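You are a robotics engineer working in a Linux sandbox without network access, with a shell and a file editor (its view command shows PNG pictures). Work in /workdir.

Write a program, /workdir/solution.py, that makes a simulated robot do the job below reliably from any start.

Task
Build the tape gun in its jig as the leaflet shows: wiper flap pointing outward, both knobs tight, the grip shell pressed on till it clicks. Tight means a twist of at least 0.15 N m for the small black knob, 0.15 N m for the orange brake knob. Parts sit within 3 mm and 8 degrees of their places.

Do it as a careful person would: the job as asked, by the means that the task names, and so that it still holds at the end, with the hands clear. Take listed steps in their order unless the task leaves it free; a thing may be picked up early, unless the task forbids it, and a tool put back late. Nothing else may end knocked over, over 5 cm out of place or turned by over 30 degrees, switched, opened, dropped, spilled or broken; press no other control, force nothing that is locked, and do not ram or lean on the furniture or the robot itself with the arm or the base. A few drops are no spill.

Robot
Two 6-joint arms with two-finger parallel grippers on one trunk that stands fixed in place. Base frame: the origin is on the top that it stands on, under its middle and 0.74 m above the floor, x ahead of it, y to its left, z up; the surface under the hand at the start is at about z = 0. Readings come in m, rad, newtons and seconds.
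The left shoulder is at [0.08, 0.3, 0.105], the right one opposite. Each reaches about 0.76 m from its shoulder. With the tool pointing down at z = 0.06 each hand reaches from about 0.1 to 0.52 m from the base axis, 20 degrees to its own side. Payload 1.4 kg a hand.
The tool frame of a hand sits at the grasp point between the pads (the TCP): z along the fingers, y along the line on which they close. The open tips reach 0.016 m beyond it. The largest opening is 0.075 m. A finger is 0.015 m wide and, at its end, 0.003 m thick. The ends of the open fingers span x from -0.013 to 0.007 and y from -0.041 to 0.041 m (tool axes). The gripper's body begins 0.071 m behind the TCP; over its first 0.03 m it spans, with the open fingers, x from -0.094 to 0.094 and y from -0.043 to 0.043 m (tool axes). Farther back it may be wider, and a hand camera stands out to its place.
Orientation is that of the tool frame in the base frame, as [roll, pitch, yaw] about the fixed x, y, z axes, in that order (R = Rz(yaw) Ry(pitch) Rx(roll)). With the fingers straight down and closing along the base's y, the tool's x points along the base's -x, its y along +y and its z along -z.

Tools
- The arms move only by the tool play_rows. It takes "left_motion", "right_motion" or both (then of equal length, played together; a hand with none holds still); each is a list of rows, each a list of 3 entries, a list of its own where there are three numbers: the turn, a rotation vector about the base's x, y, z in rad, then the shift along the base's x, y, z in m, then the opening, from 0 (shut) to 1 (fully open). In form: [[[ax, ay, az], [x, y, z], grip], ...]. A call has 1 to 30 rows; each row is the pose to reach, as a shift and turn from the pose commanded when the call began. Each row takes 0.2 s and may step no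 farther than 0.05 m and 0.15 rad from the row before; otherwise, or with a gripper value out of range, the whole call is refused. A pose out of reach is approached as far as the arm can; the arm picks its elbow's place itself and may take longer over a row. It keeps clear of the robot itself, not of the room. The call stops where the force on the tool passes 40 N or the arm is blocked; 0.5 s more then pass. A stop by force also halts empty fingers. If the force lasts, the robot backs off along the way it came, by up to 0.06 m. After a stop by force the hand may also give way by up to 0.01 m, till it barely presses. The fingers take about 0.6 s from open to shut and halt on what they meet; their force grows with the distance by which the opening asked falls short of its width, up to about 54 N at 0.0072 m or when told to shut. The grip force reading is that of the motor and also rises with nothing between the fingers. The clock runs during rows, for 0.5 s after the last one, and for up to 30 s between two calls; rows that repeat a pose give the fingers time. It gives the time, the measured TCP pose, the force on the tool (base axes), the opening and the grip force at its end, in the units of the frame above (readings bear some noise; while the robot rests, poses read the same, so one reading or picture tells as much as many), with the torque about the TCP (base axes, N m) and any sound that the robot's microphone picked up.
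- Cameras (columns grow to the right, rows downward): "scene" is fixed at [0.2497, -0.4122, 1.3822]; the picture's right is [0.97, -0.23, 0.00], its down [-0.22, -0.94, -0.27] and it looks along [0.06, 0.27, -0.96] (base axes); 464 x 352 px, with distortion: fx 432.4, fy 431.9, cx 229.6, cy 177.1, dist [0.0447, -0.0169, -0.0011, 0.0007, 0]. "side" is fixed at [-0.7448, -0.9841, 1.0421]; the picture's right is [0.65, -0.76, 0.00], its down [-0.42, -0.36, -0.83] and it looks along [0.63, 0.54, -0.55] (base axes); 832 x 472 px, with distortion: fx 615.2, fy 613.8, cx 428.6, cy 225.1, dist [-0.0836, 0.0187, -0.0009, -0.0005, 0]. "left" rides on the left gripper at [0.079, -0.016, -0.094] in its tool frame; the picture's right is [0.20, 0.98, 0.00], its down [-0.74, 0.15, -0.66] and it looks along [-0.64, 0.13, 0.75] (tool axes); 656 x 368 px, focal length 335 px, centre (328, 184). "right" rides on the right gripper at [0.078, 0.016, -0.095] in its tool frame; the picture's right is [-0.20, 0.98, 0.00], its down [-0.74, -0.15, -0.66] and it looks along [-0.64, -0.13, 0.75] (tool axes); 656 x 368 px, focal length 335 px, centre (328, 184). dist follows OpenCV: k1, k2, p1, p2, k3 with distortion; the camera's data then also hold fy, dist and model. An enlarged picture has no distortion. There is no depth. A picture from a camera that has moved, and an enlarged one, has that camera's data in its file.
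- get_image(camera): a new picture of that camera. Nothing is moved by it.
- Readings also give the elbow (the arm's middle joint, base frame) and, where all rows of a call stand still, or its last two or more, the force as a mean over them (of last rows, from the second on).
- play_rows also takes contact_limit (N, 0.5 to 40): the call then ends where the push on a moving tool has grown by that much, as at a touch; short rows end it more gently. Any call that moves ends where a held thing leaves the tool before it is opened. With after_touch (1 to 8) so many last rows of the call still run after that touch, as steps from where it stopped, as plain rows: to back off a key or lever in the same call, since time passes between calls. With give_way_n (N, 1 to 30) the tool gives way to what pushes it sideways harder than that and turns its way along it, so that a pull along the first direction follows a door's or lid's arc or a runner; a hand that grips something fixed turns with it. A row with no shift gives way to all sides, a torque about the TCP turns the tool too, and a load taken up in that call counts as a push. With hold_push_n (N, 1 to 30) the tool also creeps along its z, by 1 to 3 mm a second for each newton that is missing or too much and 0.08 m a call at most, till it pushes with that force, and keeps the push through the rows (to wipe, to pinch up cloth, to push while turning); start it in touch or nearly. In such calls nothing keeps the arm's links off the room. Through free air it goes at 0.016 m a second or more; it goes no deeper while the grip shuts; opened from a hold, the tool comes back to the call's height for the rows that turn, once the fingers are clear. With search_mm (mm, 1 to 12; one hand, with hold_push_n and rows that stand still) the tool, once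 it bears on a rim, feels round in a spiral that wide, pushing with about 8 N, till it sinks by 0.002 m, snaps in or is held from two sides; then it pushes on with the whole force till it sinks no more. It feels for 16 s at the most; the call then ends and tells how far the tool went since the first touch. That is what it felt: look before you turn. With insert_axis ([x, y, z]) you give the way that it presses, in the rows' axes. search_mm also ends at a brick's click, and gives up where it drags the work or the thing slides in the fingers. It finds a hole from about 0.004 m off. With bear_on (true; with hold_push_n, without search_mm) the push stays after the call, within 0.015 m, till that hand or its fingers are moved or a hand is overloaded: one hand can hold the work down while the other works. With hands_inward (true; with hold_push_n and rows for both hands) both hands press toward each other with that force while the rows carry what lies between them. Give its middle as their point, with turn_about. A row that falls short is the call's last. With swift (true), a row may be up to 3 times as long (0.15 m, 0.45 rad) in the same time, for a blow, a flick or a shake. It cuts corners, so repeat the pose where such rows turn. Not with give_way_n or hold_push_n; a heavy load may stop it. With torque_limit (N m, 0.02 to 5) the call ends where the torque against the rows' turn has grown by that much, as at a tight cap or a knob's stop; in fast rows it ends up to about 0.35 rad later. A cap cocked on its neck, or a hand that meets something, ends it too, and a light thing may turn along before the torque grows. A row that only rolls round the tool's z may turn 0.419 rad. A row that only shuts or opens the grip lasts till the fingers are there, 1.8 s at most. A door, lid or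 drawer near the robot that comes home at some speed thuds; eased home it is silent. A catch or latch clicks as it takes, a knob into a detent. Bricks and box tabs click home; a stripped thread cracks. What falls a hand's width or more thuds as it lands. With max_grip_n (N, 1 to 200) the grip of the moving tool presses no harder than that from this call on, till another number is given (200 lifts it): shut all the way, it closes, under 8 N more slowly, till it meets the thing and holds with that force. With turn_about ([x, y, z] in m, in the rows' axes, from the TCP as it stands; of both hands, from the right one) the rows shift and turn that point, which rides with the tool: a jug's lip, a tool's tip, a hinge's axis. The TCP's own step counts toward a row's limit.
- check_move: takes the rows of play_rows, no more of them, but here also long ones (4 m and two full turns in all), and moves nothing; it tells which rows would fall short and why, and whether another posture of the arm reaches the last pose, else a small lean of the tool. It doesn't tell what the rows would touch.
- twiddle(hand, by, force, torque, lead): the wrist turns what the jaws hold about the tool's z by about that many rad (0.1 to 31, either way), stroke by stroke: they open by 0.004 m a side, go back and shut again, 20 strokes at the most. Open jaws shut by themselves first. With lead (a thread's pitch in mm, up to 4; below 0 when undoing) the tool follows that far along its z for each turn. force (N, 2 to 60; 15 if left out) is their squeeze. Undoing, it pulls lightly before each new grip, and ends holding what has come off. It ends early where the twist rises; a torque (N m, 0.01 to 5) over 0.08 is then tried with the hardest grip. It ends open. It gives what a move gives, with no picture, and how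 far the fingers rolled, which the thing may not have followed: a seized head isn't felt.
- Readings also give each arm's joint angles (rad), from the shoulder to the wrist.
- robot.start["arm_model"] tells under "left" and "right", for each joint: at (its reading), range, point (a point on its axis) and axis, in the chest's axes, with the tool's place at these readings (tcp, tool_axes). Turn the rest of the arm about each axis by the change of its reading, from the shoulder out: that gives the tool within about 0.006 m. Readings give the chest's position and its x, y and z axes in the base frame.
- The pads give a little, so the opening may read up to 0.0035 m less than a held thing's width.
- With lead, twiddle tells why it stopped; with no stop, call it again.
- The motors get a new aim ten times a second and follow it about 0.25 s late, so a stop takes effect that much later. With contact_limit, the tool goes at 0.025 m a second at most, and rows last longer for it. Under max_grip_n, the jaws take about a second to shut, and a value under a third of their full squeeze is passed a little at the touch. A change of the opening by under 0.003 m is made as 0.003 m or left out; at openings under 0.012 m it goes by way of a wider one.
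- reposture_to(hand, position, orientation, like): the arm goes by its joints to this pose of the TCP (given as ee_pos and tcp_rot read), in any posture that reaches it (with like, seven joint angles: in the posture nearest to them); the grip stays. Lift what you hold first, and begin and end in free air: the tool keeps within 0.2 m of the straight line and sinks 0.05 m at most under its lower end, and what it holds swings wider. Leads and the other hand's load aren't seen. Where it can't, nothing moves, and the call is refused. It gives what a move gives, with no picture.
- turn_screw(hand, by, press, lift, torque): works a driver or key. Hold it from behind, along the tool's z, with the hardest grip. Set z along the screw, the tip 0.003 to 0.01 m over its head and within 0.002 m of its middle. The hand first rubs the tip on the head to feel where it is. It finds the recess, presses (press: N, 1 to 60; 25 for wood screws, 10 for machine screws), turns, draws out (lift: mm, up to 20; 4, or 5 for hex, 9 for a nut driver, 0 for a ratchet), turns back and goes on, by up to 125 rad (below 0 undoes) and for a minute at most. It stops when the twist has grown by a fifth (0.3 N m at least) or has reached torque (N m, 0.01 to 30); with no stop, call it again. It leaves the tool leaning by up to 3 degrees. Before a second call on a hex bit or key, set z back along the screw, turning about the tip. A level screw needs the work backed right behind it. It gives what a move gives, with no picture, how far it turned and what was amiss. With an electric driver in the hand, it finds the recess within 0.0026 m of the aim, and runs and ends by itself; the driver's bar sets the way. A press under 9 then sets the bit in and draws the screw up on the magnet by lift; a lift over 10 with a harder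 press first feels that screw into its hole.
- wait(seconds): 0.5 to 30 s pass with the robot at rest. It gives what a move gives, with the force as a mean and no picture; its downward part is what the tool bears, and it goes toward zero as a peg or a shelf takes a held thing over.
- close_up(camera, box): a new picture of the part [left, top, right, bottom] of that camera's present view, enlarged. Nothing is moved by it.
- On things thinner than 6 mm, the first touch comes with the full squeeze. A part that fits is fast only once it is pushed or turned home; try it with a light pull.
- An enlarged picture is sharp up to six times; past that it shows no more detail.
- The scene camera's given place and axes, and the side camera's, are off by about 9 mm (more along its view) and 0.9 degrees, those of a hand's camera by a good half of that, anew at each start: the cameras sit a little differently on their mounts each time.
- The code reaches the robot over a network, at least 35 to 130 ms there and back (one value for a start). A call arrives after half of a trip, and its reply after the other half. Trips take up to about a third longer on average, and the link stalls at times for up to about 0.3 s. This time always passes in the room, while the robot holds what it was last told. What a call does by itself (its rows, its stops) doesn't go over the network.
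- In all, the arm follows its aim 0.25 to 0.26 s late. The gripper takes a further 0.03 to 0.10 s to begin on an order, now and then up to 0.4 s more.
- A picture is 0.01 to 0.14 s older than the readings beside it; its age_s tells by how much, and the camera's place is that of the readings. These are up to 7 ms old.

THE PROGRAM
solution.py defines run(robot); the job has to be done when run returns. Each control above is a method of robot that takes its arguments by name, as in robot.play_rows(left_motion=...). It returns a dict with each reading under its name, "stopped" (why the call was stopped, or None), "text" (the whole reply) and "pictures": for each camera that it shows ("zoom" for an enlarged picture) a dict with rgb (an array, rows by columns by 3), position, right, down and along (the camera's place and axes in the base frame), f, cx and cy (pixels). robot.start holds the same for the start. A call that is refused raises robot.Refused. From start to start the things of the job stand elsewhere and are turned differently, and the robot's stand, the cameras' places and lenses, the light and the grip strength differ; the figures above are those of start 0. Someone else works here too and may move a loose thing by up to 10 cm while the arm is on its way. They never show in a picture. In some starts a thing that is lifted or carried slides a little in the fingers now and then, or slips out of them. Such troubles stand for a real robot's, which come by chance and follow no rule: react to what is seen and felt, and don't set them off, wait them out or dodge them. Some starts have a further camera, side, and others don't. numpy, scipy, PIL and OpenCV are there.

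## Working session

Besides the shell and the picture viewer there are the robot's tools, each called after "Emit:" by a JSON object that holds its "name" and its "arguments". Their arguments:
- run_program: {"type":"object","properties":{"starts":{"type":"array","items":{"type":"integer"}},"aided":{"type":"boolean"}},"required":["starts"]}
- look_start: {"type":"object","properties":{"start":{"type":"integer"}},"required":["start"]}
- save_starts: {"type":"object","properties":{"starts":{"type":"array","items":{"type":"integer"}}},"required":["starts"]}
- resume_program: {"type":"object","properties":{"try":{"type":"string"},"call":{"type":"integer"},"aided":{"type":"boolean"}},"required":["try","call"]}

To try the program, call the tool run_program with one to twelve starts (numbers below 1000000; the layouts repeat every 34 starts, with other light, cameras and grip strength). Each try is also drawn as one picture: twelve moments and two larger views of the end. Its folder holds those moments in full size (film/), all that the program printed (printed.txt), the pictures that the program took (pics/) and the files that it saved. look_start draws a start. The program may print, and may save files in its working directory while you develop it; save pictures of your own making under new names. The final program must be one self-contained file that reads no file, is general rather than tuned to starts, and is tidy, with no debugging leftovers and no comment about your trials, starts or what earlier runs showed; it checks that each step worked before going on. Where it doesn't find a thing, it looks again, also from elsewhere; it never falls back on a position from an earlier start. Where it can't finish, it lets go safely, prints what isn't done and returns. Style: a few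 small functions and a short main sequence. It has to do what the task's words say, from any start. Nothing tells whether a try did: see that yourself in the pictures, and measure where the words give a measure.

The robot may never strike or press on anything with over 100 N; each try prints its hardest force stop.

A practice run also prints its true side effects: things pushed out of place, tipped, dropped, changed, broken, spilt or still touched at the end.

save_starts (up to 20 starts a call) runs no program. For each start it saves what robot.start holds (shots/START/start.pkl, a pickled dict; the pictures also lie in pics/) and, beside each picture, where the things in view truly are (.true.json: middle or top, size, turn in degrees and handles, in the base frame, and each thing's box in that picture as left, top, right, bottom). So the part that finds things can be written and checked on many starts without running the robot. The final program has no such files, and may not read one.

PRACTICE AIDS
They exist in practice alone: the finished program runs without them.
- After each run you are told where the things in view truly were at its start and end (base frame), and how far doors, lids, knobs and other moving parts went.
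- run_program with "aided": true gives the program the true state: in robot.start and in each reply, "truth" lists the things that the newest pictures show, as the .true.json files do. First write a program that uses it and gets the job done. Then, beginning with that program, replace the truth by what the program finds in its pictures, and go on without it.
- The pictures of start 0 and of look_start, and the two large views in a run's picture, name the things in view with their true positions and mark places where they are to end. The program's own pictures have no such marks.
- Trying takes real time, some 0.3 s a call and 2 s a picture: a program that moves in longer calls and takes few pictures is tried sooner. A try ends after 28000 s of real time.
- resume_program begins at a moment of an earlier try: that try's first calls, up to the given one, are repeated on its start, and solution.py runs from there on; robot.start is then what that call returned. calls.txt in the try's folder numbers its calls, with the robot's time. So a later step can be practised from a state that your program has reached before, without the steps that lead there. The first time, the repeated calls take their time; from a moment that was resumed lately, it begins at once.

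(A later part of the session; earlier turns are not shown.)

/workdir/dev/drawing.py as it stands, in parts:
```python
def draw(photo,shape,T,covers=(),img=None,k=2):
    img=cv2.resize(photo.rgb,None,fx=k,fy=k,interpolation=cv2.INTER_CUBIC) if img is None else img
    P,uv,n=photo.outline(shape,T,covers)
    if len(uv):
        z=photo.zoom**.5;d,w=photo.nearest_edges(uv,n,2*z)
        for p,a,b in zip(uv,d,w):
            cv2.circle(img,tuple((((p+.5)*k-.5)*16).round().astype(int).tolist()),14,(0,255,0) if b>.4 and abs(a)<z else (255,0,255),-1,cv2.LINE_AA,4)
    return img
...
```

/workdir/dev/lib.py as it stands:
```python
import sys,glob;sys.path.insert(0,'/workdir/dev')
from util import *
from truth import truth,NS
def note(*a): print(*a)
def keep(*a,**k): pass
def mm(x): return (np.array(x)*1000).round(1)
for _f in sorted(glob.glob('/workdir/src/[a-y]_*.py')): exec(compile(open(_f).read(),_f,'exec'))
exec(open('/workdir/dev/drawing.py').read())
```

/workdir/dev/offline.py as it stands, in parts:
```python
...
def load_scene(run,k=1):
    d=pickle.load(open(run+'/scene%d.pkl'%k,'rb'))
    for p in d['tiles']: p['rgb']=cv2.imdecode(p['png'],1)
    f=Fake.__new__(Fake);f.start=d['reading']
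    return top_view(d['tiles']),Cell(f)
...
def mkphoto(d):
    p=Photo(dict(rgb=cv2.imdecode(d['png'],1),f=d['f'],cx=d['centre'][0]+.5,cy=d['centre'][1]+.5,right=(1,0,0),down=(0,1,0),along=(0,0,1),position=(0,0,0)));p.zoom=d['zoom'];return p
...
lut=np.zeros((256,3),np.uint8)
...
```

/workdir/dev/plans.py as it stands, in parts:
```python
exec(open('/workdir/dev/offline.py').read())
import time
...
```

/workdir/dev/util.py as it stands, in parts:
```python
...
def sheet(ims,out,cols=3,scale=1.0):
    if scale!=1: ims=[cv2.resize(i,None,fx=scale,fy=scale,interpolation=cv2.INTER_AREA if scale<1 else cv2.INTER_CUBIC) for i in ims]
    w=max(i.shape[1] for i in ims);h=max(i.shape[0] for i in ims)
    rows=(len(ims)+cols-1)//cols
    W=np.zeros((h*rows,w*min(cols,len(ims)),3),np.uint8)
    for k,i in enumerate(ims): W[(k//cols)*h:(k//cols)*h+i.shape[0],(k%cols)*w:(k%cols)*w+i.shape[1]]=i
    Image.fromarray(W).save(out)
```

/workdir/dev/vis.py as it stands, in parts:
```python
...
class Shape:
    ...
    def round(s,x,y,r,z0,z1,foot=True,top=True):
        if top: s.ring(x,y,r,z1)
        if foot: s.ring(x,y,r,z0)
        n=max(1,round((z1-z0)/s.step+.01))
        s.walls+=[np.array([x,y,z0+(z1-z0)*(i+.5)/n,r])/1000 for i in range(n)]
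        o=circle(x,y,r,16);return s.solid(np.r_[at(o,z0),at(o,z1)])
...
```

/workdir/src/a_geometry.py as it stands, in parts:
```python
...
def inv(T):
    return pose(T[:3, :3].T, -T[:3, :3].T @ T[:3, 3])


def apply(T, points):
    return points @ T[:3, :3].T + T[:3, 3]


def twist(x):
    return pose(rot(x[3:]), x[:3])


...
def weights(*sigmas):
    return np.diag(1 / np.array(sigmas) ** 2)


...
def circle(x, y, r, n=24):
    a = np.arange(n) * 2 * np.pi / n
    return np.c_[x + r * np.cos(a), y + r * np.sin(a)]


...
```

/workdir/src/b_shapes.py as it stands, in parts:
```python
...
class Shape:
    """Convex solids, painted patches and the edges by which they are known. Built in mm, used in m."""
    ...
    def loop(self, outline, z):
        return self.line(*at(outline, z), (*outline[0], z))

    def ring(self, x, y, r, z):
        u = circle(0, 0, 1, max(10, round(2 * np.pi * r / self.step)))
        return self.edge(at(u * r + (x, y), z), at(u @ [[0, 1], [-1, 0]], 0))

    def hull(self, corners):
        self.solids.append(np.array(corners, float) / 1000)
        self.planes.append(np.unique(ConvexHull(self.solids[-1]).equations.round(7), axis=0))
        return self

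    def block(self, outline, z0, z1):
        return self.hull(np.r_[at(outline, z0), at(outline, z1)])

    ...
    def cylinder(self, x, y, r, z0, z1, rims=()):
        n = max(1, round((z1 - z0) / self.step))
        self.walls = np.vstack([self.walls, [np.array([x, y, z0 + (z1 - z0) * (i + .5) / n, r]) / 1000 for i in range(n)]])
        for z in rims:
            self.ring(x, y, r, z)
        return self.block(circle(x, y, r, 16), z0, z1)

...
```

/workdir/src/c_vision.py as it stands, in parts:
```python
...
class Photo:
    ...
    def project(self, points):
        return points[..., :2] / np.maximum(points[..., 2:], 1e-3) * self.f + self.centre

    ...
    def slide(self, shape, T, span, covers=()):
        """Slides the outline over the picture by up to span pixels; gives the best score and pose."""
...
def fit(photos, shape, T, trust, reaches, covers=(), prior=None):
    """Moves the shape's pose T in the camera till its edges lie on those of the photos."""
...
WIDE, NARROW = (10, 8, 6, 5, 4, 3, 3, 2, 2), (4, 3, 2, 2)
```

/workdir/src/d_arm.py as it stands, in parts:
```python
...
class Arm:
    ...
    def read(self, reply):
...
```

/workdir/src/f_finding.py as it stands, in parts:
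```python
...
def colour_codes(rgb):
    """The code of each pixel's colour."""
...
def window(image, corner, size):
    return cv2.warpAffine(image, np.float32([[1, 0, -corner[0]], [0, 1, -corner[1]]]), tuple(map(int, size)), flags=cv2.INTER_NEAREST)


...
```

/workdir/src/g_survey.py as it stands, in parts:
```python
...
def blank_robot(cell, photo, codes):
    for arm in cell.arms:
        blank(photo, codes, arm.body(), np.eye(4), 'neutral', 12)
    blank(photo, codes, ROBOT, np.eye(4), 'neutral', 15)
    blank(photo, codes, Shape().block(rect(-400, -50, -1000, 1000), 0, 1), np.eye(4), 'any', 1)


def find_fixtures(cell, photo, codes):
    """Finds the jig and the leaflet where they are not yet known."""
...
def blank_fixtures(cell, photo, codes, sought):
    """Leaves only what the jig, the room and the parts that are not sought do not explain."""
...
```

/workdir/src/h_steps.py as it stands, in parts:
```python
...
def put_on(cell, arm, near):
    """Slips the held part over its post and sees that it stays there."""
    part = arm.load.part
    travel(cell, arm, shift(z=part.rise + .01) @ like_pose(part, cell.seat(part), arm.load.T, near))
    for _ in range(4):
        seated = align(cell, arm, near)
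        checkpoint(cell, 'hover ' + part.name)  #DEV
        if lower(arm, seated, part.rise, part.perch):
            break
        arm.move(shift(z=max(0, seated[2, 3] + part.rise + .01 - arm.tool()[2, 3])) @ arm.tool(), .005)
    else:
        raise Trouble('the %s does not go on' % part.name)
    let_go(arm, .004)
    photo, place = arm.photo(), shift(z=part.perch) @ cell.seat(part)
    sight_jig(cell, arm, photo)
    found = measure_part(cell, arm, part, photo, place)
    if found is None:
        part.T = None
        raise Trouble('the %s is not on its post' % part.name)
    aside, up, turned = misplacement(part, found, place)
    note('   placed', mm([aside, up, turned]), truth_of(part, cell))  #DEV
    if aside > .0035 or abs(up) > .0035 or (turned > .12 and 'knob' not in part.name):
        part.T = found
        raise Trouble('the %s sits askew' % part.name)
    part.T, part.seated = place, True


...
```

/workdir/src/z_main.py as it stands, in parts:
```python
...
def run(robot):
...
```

```bash
cd /workdir && cat > dev/lg.sh <<'E'
#!/bin/bash
# lg.sh run from to
awk -v a=$2 -v b=$3 '{n=substr($1,2)+0; if (n>=a && n<=b) print}' /workdir/runs/$1/log.txt | grep -v "checkpoint" | sed 's/  */ /g; s/\[ /[/g; s/; the commanded pose is now the measured one//' | cut -c1-${4:-170}
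E
chmod +x dev/lg.sh; dev/lg.sh 029_start74 255 340; echo ...; dev/lg.sh 029_start74 445 500; echo ...; dev/lg.sh 029_start74 612 704
```

```text
[255] black knob left cost 2.0 [0.3397 -0.5457 -0.766 ] [0.5545 -0.3252 -0.766 ]
[260] fit 52 black knob share 0.64 n 494 d [3.3 0.2 -0.5] z [-2.6 1.9 1000. ]
[265] shut 21.9 [0.5 0.4 1.7 -1.1 -0.7 0.3] [0.4 0.3 0.4]
[269] fit 53 held share 0.54 n 386 d [1.4 -0.7 -4.6 -0.5 -35.3 -0.8]
[269] fit 54 jig share 0.81 n 256 d [-0.3 -0.2 0.8]
[269] off [-3.3 2.4] tool [-1.3 0.3 -8.9 -0.2 -22.1 7.1] true [0. 2. 24.] yaw 90.0 tilt 1
[269] TROUBLE the black knob has slid too far in the fingers
[272] fit 55 held share 0.52 n 398 d [1.2 -0.3 -1.6 0.1 3.3 0.4]
[274] put [-4.2 0.4 0.5 -2.5 -20.5 2.9] [-0.6 0.3 0.5]
[289] black knob left cost 2.4 [0.349 -0.5425 -0.7641] [-0.0044 -0.6428 -0.766 ]
[294] fit 56 black knob share 0.67 n 492 d [5.5 -7.1 0.7] z [-1.7 2.1 1000. ]
[299] shut 21.9 [-0.9 -0.6 0.3 -0.1 -1.3 1. ] [0.6 0.1 -0.9]
[303] fit 57 held share 0.62 n 162 d [-11.9 0.2 -13.6 2.7 152.3 -3.2]
[303] fit 58 jig share 0.76 n 467 d [1.5 0. -0.4]
[303] off [4.1 3.9] tool [-13.5 4.2 -16.6 -1. 158.8 -7.8] true [4. 3. 22.] yaw 30.0 tilt 1
[303] TROUBLE the black knob has slid too far in the fingers
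[303] travel lack 2
[307] fit 59 held share 0.54 n 358 d [11.5 -0.3 11.6 -10.5 -185. 6.8]
[309] put [-2.4 1.1 1.5 -2.7 -18.3 6. ] [-0.5 0.3 0.7]
[324] black knob right cost 2.5 [0.3432 0.0146 -0.9392] [0.2974 0.169 -0.9397]
[329] fit 60 black knob share 0.79 n 492 d [3.7 -3.7 -0.6] z [-6.1 -1.3 1000. ]
[334] shut 21.9 [-0.3 -1.3 -0.9 3.4 1.4 2.6] [-0.3 0.4 1.3]
[338] fit 61 held share 0.64 n 382 d [-0.2 -0.1 -0.2 6.3 -6.2 0.4]
[338] fit 62 jig share 0.71 n 303 d [0.5 -0.5 0.5]
[338] off [2.4 -0.9] tool [-3.5 -1.8 -4.8 10. -1.6 9.5] true [2. -1. 23.] yaw 90.0 tilt 1
...
[445] fit 72 hub share 0.73 n 1150 d [3.9 0.6 -0.4] z [0.9 -2.6 1000. ]
[450] shut 34.5 [0.1 -0.6 -0.1 3.3 -0.6 1.6] [1. 0.2 1.2]
[454] fit 73 held share 0.65 n 906 d [0.1 -0.1 -0.8 -0.3 -0.9 0.2]
[454] fit 74 jig share 0.68 n 303 d [-0.2 -0.5 -0.2]
[454] off [-0.2 -0.4] tool [-1.5 -0.5 -4.3 -5.5 5.6 -3.4] true [0. -1. 88.] yaw -63.0 tilt 0
[457] fit 75 held share 0.65 n 906 d [-0. -0. 0. 0.1 -0.1 -0. ]
[457] fit 76 jig share 0.64 n 319 d [-0.1 0.7 -0.1]
[457] off [0.4 0.9] tool [-0.5 0.9 0.8 3. 4. -0.7] true [0. 1. 83.] yaw -63.0 tilt 0
[458] in [0. 0.2 69.4] [1. 0.9 -0.9]
[459] down 0 [-0.1 -0.6 54. ] [2.4 1.7 1.2]
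[460] down 0 [-0. -0.7 38.1] [0.6 1.4 0. ]
[461] down 0 [-0.9 0.1 21.4] [0. -0.1 0. ]
[462] down 0 [-0.3 0.8 6. ] [0.7 0. 0.6]
[463] down 0 [0.5 0.8 -0.2] [2.1 0.1 2.5]
[467] fit 77 jig share 0.69 n 282 d [0.1 -1.8 0. ]
[468] fit 78 hub share 0.43 n 642 d [1.3 1.1 -0.9] z [-27.2 -21.8 999.4]
[468] TROUBLE the hub is not on its post
[482] found hub 0.89 [375.2 -112.7 11.5] 1.0
[482] hub right cost 0.3 [0.1504 0.0868 -0.9848] [0.151 0.0858 -0.9848]
[487] fit 79 hub share 0.70 n 1032 d [0.6 -0.8 2.8] z [-0.1 -2.8 1000. ]
[492] shut 35.4 [-0.1 -0.7 -0.4 3.9 -0.4 0.2] [-0.1 0.4 -0.4]
[493] travel lack 10
[496] fit 80 held share 0.76 n 962 d [0.7 -0.2 -0.2 -3.6 0.2 0.6]
[496] fit 81 jig share 0.71 n 198 d [-0.3 0.3 0.3]
[496] off [-0.9 1.3] tool [-1.5 1.3 -9.7 -8.7 -3.5 1.1] true [-1. 2. 93.] yaw -64.0 tilt 0
[499] fit 82 held share 0.76 n 956 d [0. -0. 0. 0.3 0.1 -0.1]
[499] fit 83 jig share 0.68 n 191 d [0.1 -0.1 0.1]
[499] off [0.4 1.4] tool [-1. 1. 0.4 -2.1 -0.5 -0.2] true [0. 2. 83.] yaw -64.0 tilt 0
...
[614] fit 103 held share 0.47 n 548 d [1.2 -0.1 -1.6 -4.2 -31.7 -1.5]
[614] fit 104 jig share 0.64 n 212 d [-1.4 -0.5 0.4]
[614] off [-2.1 2.6] tool [1.4 1. -3.8 -8. -16.8 8.5] true [-1. 2. 19.] yaw -30.0 tilt 1
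[617] fit 105 held share 0.48 n 558 d [0.8 -0.5 -1.1 -3.8 2. -0.7]
[617] fit 106 jig share 0.67 n 217 d [-0.3 -0.4 0.3]
[617] off [-2.2 1.5] tool [1.7 0. -2. -5.6 5.7 3.9] true [0. 1. 17.] yaw -30.0 tilt 2
[620] fit 107 held share 0.49 n 558 d [0.1 -0.1 -0.2 -0.4 2.1 -1.9]
[620] fit 108 jig share 0.67 n 217 d [-0.3 0.1 -0.1]
[620] off [0.3 -1.3] tool [0.9 -0.9 2.6 1.9 2.1 -0.3] true [3. -2. 14.] yaw -30.0 tilt 2
[623] fit 109 held share 0.49 n 556 d [-0.1 0. 0.1 -1.6 1.4 -2. ]
[623] fit 110 jig share 0.66 n 217 d [0. -0.1 0. ]
[623] off [0.1 0.2] tool [1.4 0.2 1.9 -0.1 6.2 2.9] true [2. 0. 14.] yaw -31.0 tilt 2
[624] in [2.3 -4.7 15.8] [2.6 -3.3 2.4]
[625] down 0 [4. -4.2 15. ] [0.8 0.1 2.8]
[626] down 0.0045 [2.8 -3.6 15.8] [0.7 0.4 0.2]
[627] down 0.006 [1.3 -4.7 14.9] [-2.2 4.5 -0.8]
[630] fit 111 held share 0.51 n 556 d [0.1 -0. -0.3 -0.9 2.9 -2.8]
[630] fit 112 jig share 0.70 n 173 d [0.2 -0.4 -0. ]
[630] off [2.3 -4.4] tool [-8.3 -2.4 -4.2 8.3 -19.8 -7. ] true [5. -5. 25.] yaw -31.0 tilt 1
[633] fit 113 held share 0.50 n 556 d [0.1 0. -0.1 0.3 -0.7 1.1]
[633] fit 114 jig share 0.65 n 220 d [-0.2 0.5 -0.3]
[633] off [-0.3 0.8] tool [1.5 0.5 1. 1.6 5.2 4.9] true [3. 0. 15.] yaw -31.0 tilt 2
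[634] in [4.3 -3.9 15.3] [0.4 -0.6 1.7]
[635] down 0 [4.7 -4.3 15.2] [-1.7 2.5 -0.7]
[636] down 0.0045 [2.3 -2.8 14.3] [-0.3 0.8 -0.9]
[637] down 0.006 [1.4 -3.9 15.8] [1.9 -3.1 1.1]
[640] fit 115 held share 0.50 n 558 d [-0.1 -0. 0. -1.6 5. -3.4]
[640] fit 116 jig share 0.68 n 206 d [0.5 0.3 0.2]
[640] off [1.8 -2.7] tool [-3.6 -1.3 -0.2 2.3 -14.3 -6.6] true [5. -3. 19.] yaw -30.0 tilt 1
[643] fit 117 held share 0.50 n 558 d [-0. 0. 0.1 -1.5 -0.4 -1.8]
[643] fit 118 jig share 0.66 n 213 d [-0.7 -0.7 -0.1]
[643] off [-0.4 -1.2] tool [-1.1 -1.3 -0.9 0.8 0.6 -2.3] true [2. -2. 18.] yaw -31.0 tilt 2
[646] fit 119 held share 0.49 n 558 d [0. -0. -0. -2.3 0.1 -1. ]
[646] fit 120 jig share 0.65 n 215 d [-0.1 0.1 0.1]
[646] off [-0.1 -0. ] tool [-1.4 -0.1 -1.8 -2.3 0.4 1.7] true [2. -1. 19.] yaw -31.0 tilt 2
[647] in [3.7 -3.3 16. ] [-0.4 1.3 0.8]
[648] down 0 [4.4 -4.2 15.1] [0. -0.4 2.1]
[649] down 0.0045 [3.3 -3.7 15.2] [-0.1 0.7 1.1]
[650] down 0.006 [2.9 -3.2 15.9] [0.2 -0.3 0.6]
[653] fit 121 held share 0.48 n 560 d [-0. -0. -0.1 -1.5 6.1 -1.8]
[653] fit 122 jig share 0.66 n 188 d [-0.2 -0.4 -0.5]
[653] off [3.2 -2.9] tool [-6.9 -0.6 -2.2 4.2 -18.7 -8.4] true [6. -3. 23.] yaw -31.0 tilt 1
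[656] fit 123 held share 0.48 n 558 d [-0.1 0. 0.1 -0.6 0.1 -0.4]
[656] fit 124 jig share 0.66 n 208 d [0.2 0.3 0.4]
[656] off [-0.1 1. ] tool [1. 0.8 0.5 -2.6 4.7 0.6] true [2. 0. 16.] yaw -31.0 tilt 2
[657] in [3.7 -4. 15.6] [0.9 -1.4 2.4]
[658] down 0 [3.8 -5.2 14.7] [0. -0.6 2.8]
[659] down 0.0045 [2.4 -4. 15.9] [1.8 -2.9 1.7]
[660] down 0.006 [4.1 -3.7 15.9] [0.6 -0.1 1.5]
[661] TROUBLE the orange knob does not go on
[664] fit 125 held share 0.51 n 560 d [0.3 -0.1 -0.4 2.4 -1.2 -3.8]
[666] put [-2. 2.4 -0.1 -8.9 -14.3 9.9] [-1.3 1.1 1.5]
[681] orange knob right cost 1.8 [0.1092 -0.1364 -0.9846] [0.151 0.0858 -0.9848]
[686] fit 126 orange knob share 0.85 n 648 d [2.4 -4.7 0.3] z [-1.3 1.5 1000. ]
[691] shut 28.1 [0.5 0. -0.8 0.3 -1.7 -0.3] [-0.2 0. -0.5]
[695] fit 127 held share 0.77 n 544 d [-2.8 -0.2 0.9 -3.3 -1.2 -1.1]
[695] fit 128 jig share 0.71 n 177 d [-0.4 0.9 0.3]
[695] off [2.2 3. ] tool [-4.1 1.5 -2.8 -4. 8.2 -0.3] true [2. 4. 21.] yaw -30.0 tilt 1
[698] fit 129 held share 0.77 n 544 d [-0.1 -0. 0.1 0.4 -0.8 -1.6]
[698] fit 130 jig share 0.70 n 183 d [-0. -0.5 0. ]
[698] off [0.3 0.1] tool [-0.2 -0. 1.1 -1.6 2.1 -0.2] true [0. 1. 17.] yaw -30.0 tilt 1
[699] in [-0.4 -0.6 6.5] [0.8 -0.3 0.5]
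[703] fit 131 jig share 0.72 n 196 d [-0.1 -0.9 -0.6]
[704] fit 132 orange knob share 0.46 n 648 d [-1. -0.5 0.8] z [-15.5 -8.1 999.8]
[704] TROUBLE the orange knob is not on its post
```

```bash
cd /workdir && cat > dev/fits.py <<'E'
import sys,cv2,numpy as np
sys.path.insert(0,'/workdir/dev')
from util import sheet
ims=[];run=None
for a in sys.argv[1:]:
    if 'start' in a: run=a;continue
    i=cv2.imread(f'/workdir/runs/{run}/fits/{int(a):03d}.jpg')[:,:,::-1];w=i.shape[1];i=i[:,w//2-int(w*.36):w//2+int(w*.36)]
    i=np.ascontiguousarray(cv2.resize(i,(470,366),interpolation=cv2.INTER_AREA));cv2.putText(i,run[9:]+':'+a,(4,16),0,.5,(255,255,0),1);ims.append(i)
sheet(ims,'/workdir/view/a.png',3)
E
python3 dev/fits.py 029_start74 53 57 78 110 132 127
```

```text
(no output)
```

View /workdir/view/a.png

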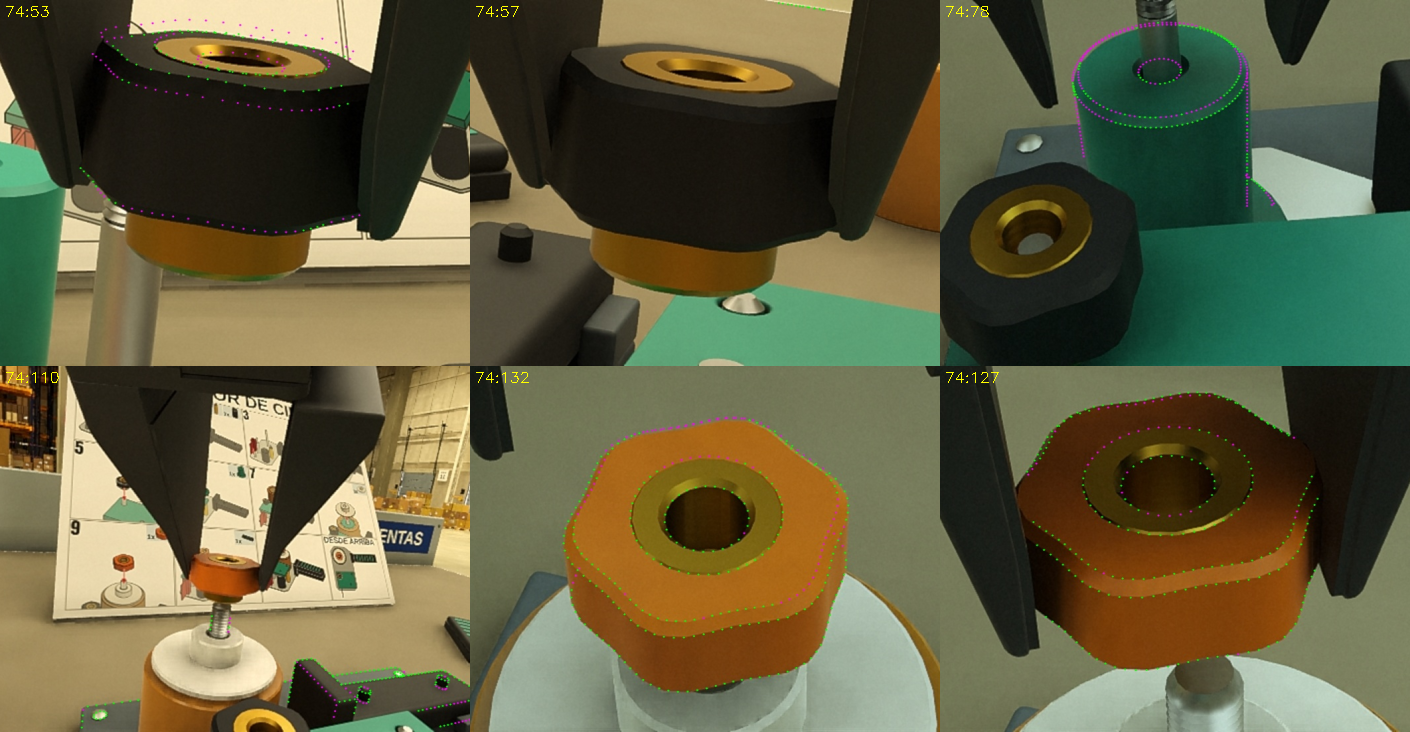

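```bash
cd /workdir && dev/lg.sh 029_start80 112 150; dev/lg.sh 029_start80 660 694; grep "shell" runs/029_start80/log.txt | head -3; ls runs/029_start80/scene* | wc -l; python3 - <<'E'
exec(open('/workdir/dev/offline.py').read())
ims=[]
for run,k,p in ('029_start85',3,(.54,-.05,0)),('029_start81',1,(.21,-.04,0)),('029_start80',len(glob.glob('runs/029_start80/scene*')),(.23,.22,0)):
    ph,cell=load_scene('runs/'+run,k);codes=colour_codes(ph.rgb)
    blank_robot(cell,ph,codes);find_fixtures(cell,ph,codes)
    if cell.jig is not None: blank_fixtures(cell,ph,codes,cell.parts)
    u,v=ph.project(apply(inv(ph.T),np.array(p))).astype(int)
    ims+=[np.vstack([window(ph.rgb,(u-130,v-100),(260,200)),window(lut[codes],(u-130,v-100),(260,200))])]
sheet(ims,'view/a.png',5,1.6)
E
```

```text
[115] fit 26 guide roller share 0.68 n 484 d [10.4 6. 13.1] z [-28.1 -8.2 999.6]
[115] guide roller left cost 5.4 relay [0.8198 0.1612 -0.5495] [0.5265 -0.6275 -0.5736]
[119] fit 27 guide roller share 0.77 n 484 d [-1.4 0.4 5.1] z [-23.4 -16.6 999.6]
[124] shut 0.0 [0.9 -0.5 0.1 -0.3 1.1 1.6] [0.5 0.4 -0.7]
[124] TROUBLE the fingers missed the guide roller
[138] found guide roller 1.0 [707.4 444.8 -0. ] 1.0
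[138] guide roller left cost 2.5 [0.7544 0.133 -0.6428] [0.536 0.5473 -0.6428]
[143] fit 28 guide roller share 0.73 n 482 d [9.9 5.6 11.5] z [-25.4 -15.3 999.6]
[143] guide roller left cost 5.4 relay [0.7178 0.4281 -0.549 ] [0.5265 -0.6275 -0.5736]
[147] fit 29 guide roller share 0.73 n 482 d [-1.7 1.2 -11.3] z [56.1 32.5 997.9]
[147] guide roller left cost 5.4 relay [0.8268 -0.1476 -0.5428] [0.5567 -0.6634 -0.5 ]
[671] grip shell right cost 1.6 [0.3576 0.3494 -0.866 ] [0.3499 0.3572 -0.866 ]
[677] fit 103 grip shell share 0.75 n 1317 d [1.6 1.9 -3.6] z [-35.6 -16.9 999.2]
[677] TROUBLE no grasp takes the grip shell to its place
[692] TROUBLE no grasp takes the grip shell to its place
[18] found grip shell 0.88 [215.2 216.3  -0. ] 1.0
[671] grip shell right cost 1.6  [ 0.3576  0.3494 -0.866 ] [ 0.3499  0.3572 -0.866 ]
[677]    fit 103 grip shell share 0.75 n 1317 d [ 1.6  1.9 -3.6] z [-35.6 -16.9 999.2]
23
jig 0.9
leaflet 428
jig 0.81
leaflet 427
jig 0.66
leaflet 323
```

View /workdir/view/a.png

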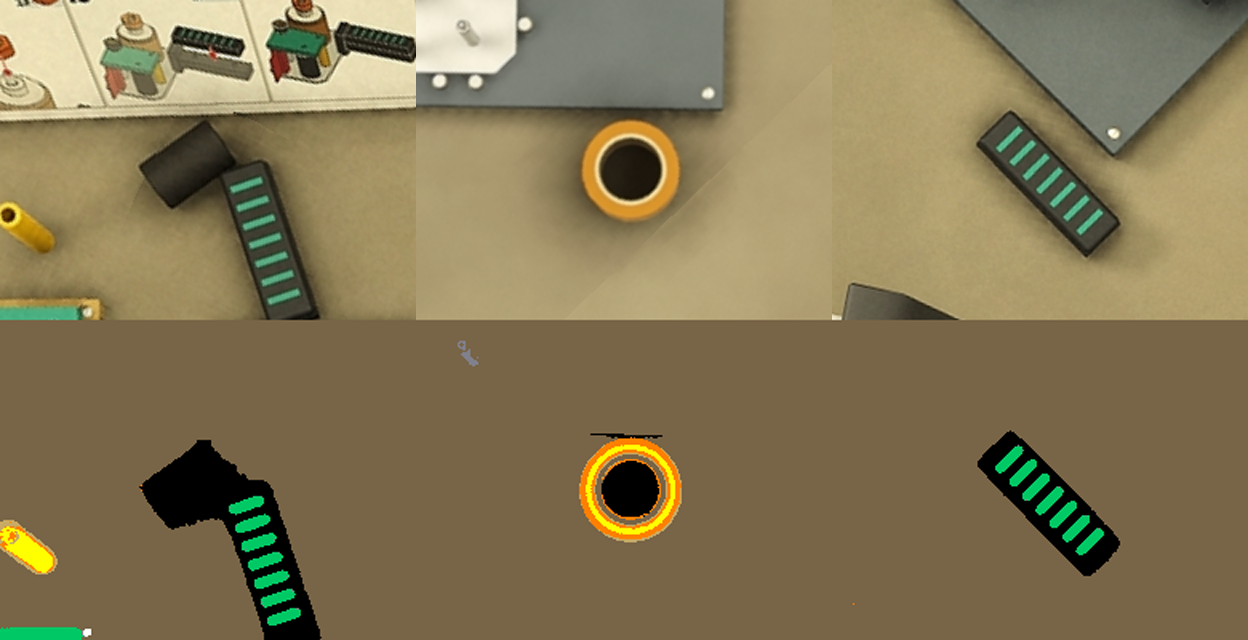

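```bash
cd /workdir && cat >> dev/offline.py <<'E'
def saved_fits(pattern='029_*',tags=None):
    for run in sorted(glob.glob('/workdir/runs/'+pattern)):
        last=None
        for f in sorted(glob.glob(run+'/fits/*.pkl')):
            d=pickle.load(open(f,'rb'))
            if d['tag'] not in('jig','held'): last=d['tag']
            d['part']=last;d['id']=run.split('start')[1]+':'+str(int(f[-7:-4]))
            if d['tag']!='jig' and (tags is None or last in tags):
                cs=[]
                for solids,T,g in d['covers']:
                    s=Shape()
                    for c in solids: s.hull(c*1000)
                    cs.append((s,T,g))
                d['covers']=cs;yield d
E
cat > dev/t2.py <<'E'
exec(open('/workdir/dev/offline.py').read())
def knob(r,brass,bore,boss,ch,z0,top):
    lobes = circle(0, 0, r, 48) * (1 + .05 * np.cos(np.arange(48) * np.pi / 4))[:, None]
    s = Shape().loop(lobes, 5.8).loop(lobes, 14.85).loop(lobes * .925, 16).ring(0, 0, brass, 16).ring(0, 0, bore, 15.2).ring(0,0,top,16)
    for x,y in circle(0,0,.663*r,6): s.cylinder(x,y,.387*r,5.8,14.85)
    s.block(circle(0, 0, r * .95, 12), 5.8, 15.8).cylinder(0,0,boss,ch,5.8,[ch]).ring(0,0,boss-ch,z0)
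    return s
ims=[]
for name,x in ('black knob',[11.45,6.73,3.34,7,.8,0,4.3]),('orange knob',[14.31,7.87,4.36,8,.8,0,5.3]):
    D=[d for d in saved_fits(tags=[name]) if d['tag']=='held']
    D=[d for d in D if abs((inv(d['T'])[:3,3]/np.linalg.norm(d['T'][:3,3]))[2])<.55][::2][:5]
    print(name,[d['id'] for d in D])
    S=knob(*x);rng=np.random.default_rng(0)
    for d in D:
        d['ph']=ph=mkphoto(d);tr=weights(.01,.01,.01,.1,.1,.1)
        best=fit([ph],S,d['T'],tr,NARROW,d['covers'])
        for k in range(14):
            T=best.T@twist(rng.normal(size=6)*[.001,.001,.001,.03,.03,.03]);T=ph.slide(S,T,60,d['covers'])[1]
            f=fit([ph],S,T,tr,(6,4,3,2,2),d['covers'])
            if f.share*f.count>best.share*best.count: best=f
        d['T']=best.T;print(d['id'],round(d['share'],2),round(best.share,2))
    def score(x):
        S=knob(*x);return np.mean([fit([d['ph']],S,d['T'],tr,(2,2),d['covers']).share for d in D])
    for it in range(2):
        for i in 3,4,5,6:
            c=[(score(x[:i]+[x[i]+e]+x[i+1:]),x[i]+e) for e in np.arange(-.6,.61,.1)/(1+it) if i!=4 or x[i]+e>.05];x[i]=round(float(max(c)[1]),2)
        print(x,score(x))
    for d in D[:3]: ims.append(draw(d['ph'],knob(*x),d['T'],d['covers'],k=1)[::-1,::-1][:,100:560])
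sheet(ims,'view/a.png',3)
E
python3 dev/t2.py
```

```text
black knob ['68:60', '68:64', '68:68', '73:64', '73:68']
68:60 0.58 0.55
68:64 0.58 0.6
68:68 0.57 0.55
73:64 0.49 0.58
73:68 0.54 0.52
[11.45, 6.73, 3.34, 7.4, 0.7, 0.1, 4.0] 0.6083439497417269
[11.45, 6.73, 3.34, 7.4, 0.7, 0.05, 4.05] 0.6152642295462055
orange knob ['68:104', '74:103', '74:107', '74:111', '74:115']
68:104 0.68 0.65
74:103 0.47 0.59
74:107 0.49 0.59
74:111 0.51 0.61
74:115 0.5 0.59
[14.31, 7.87, 4.36, 8.5, 0.8, -0.1, 4.7] 0.6369601308152888
[14.31, 7.87, 4.36, 8.45, 0.8, -0.1, 4.55] 0.6414923267195375
```

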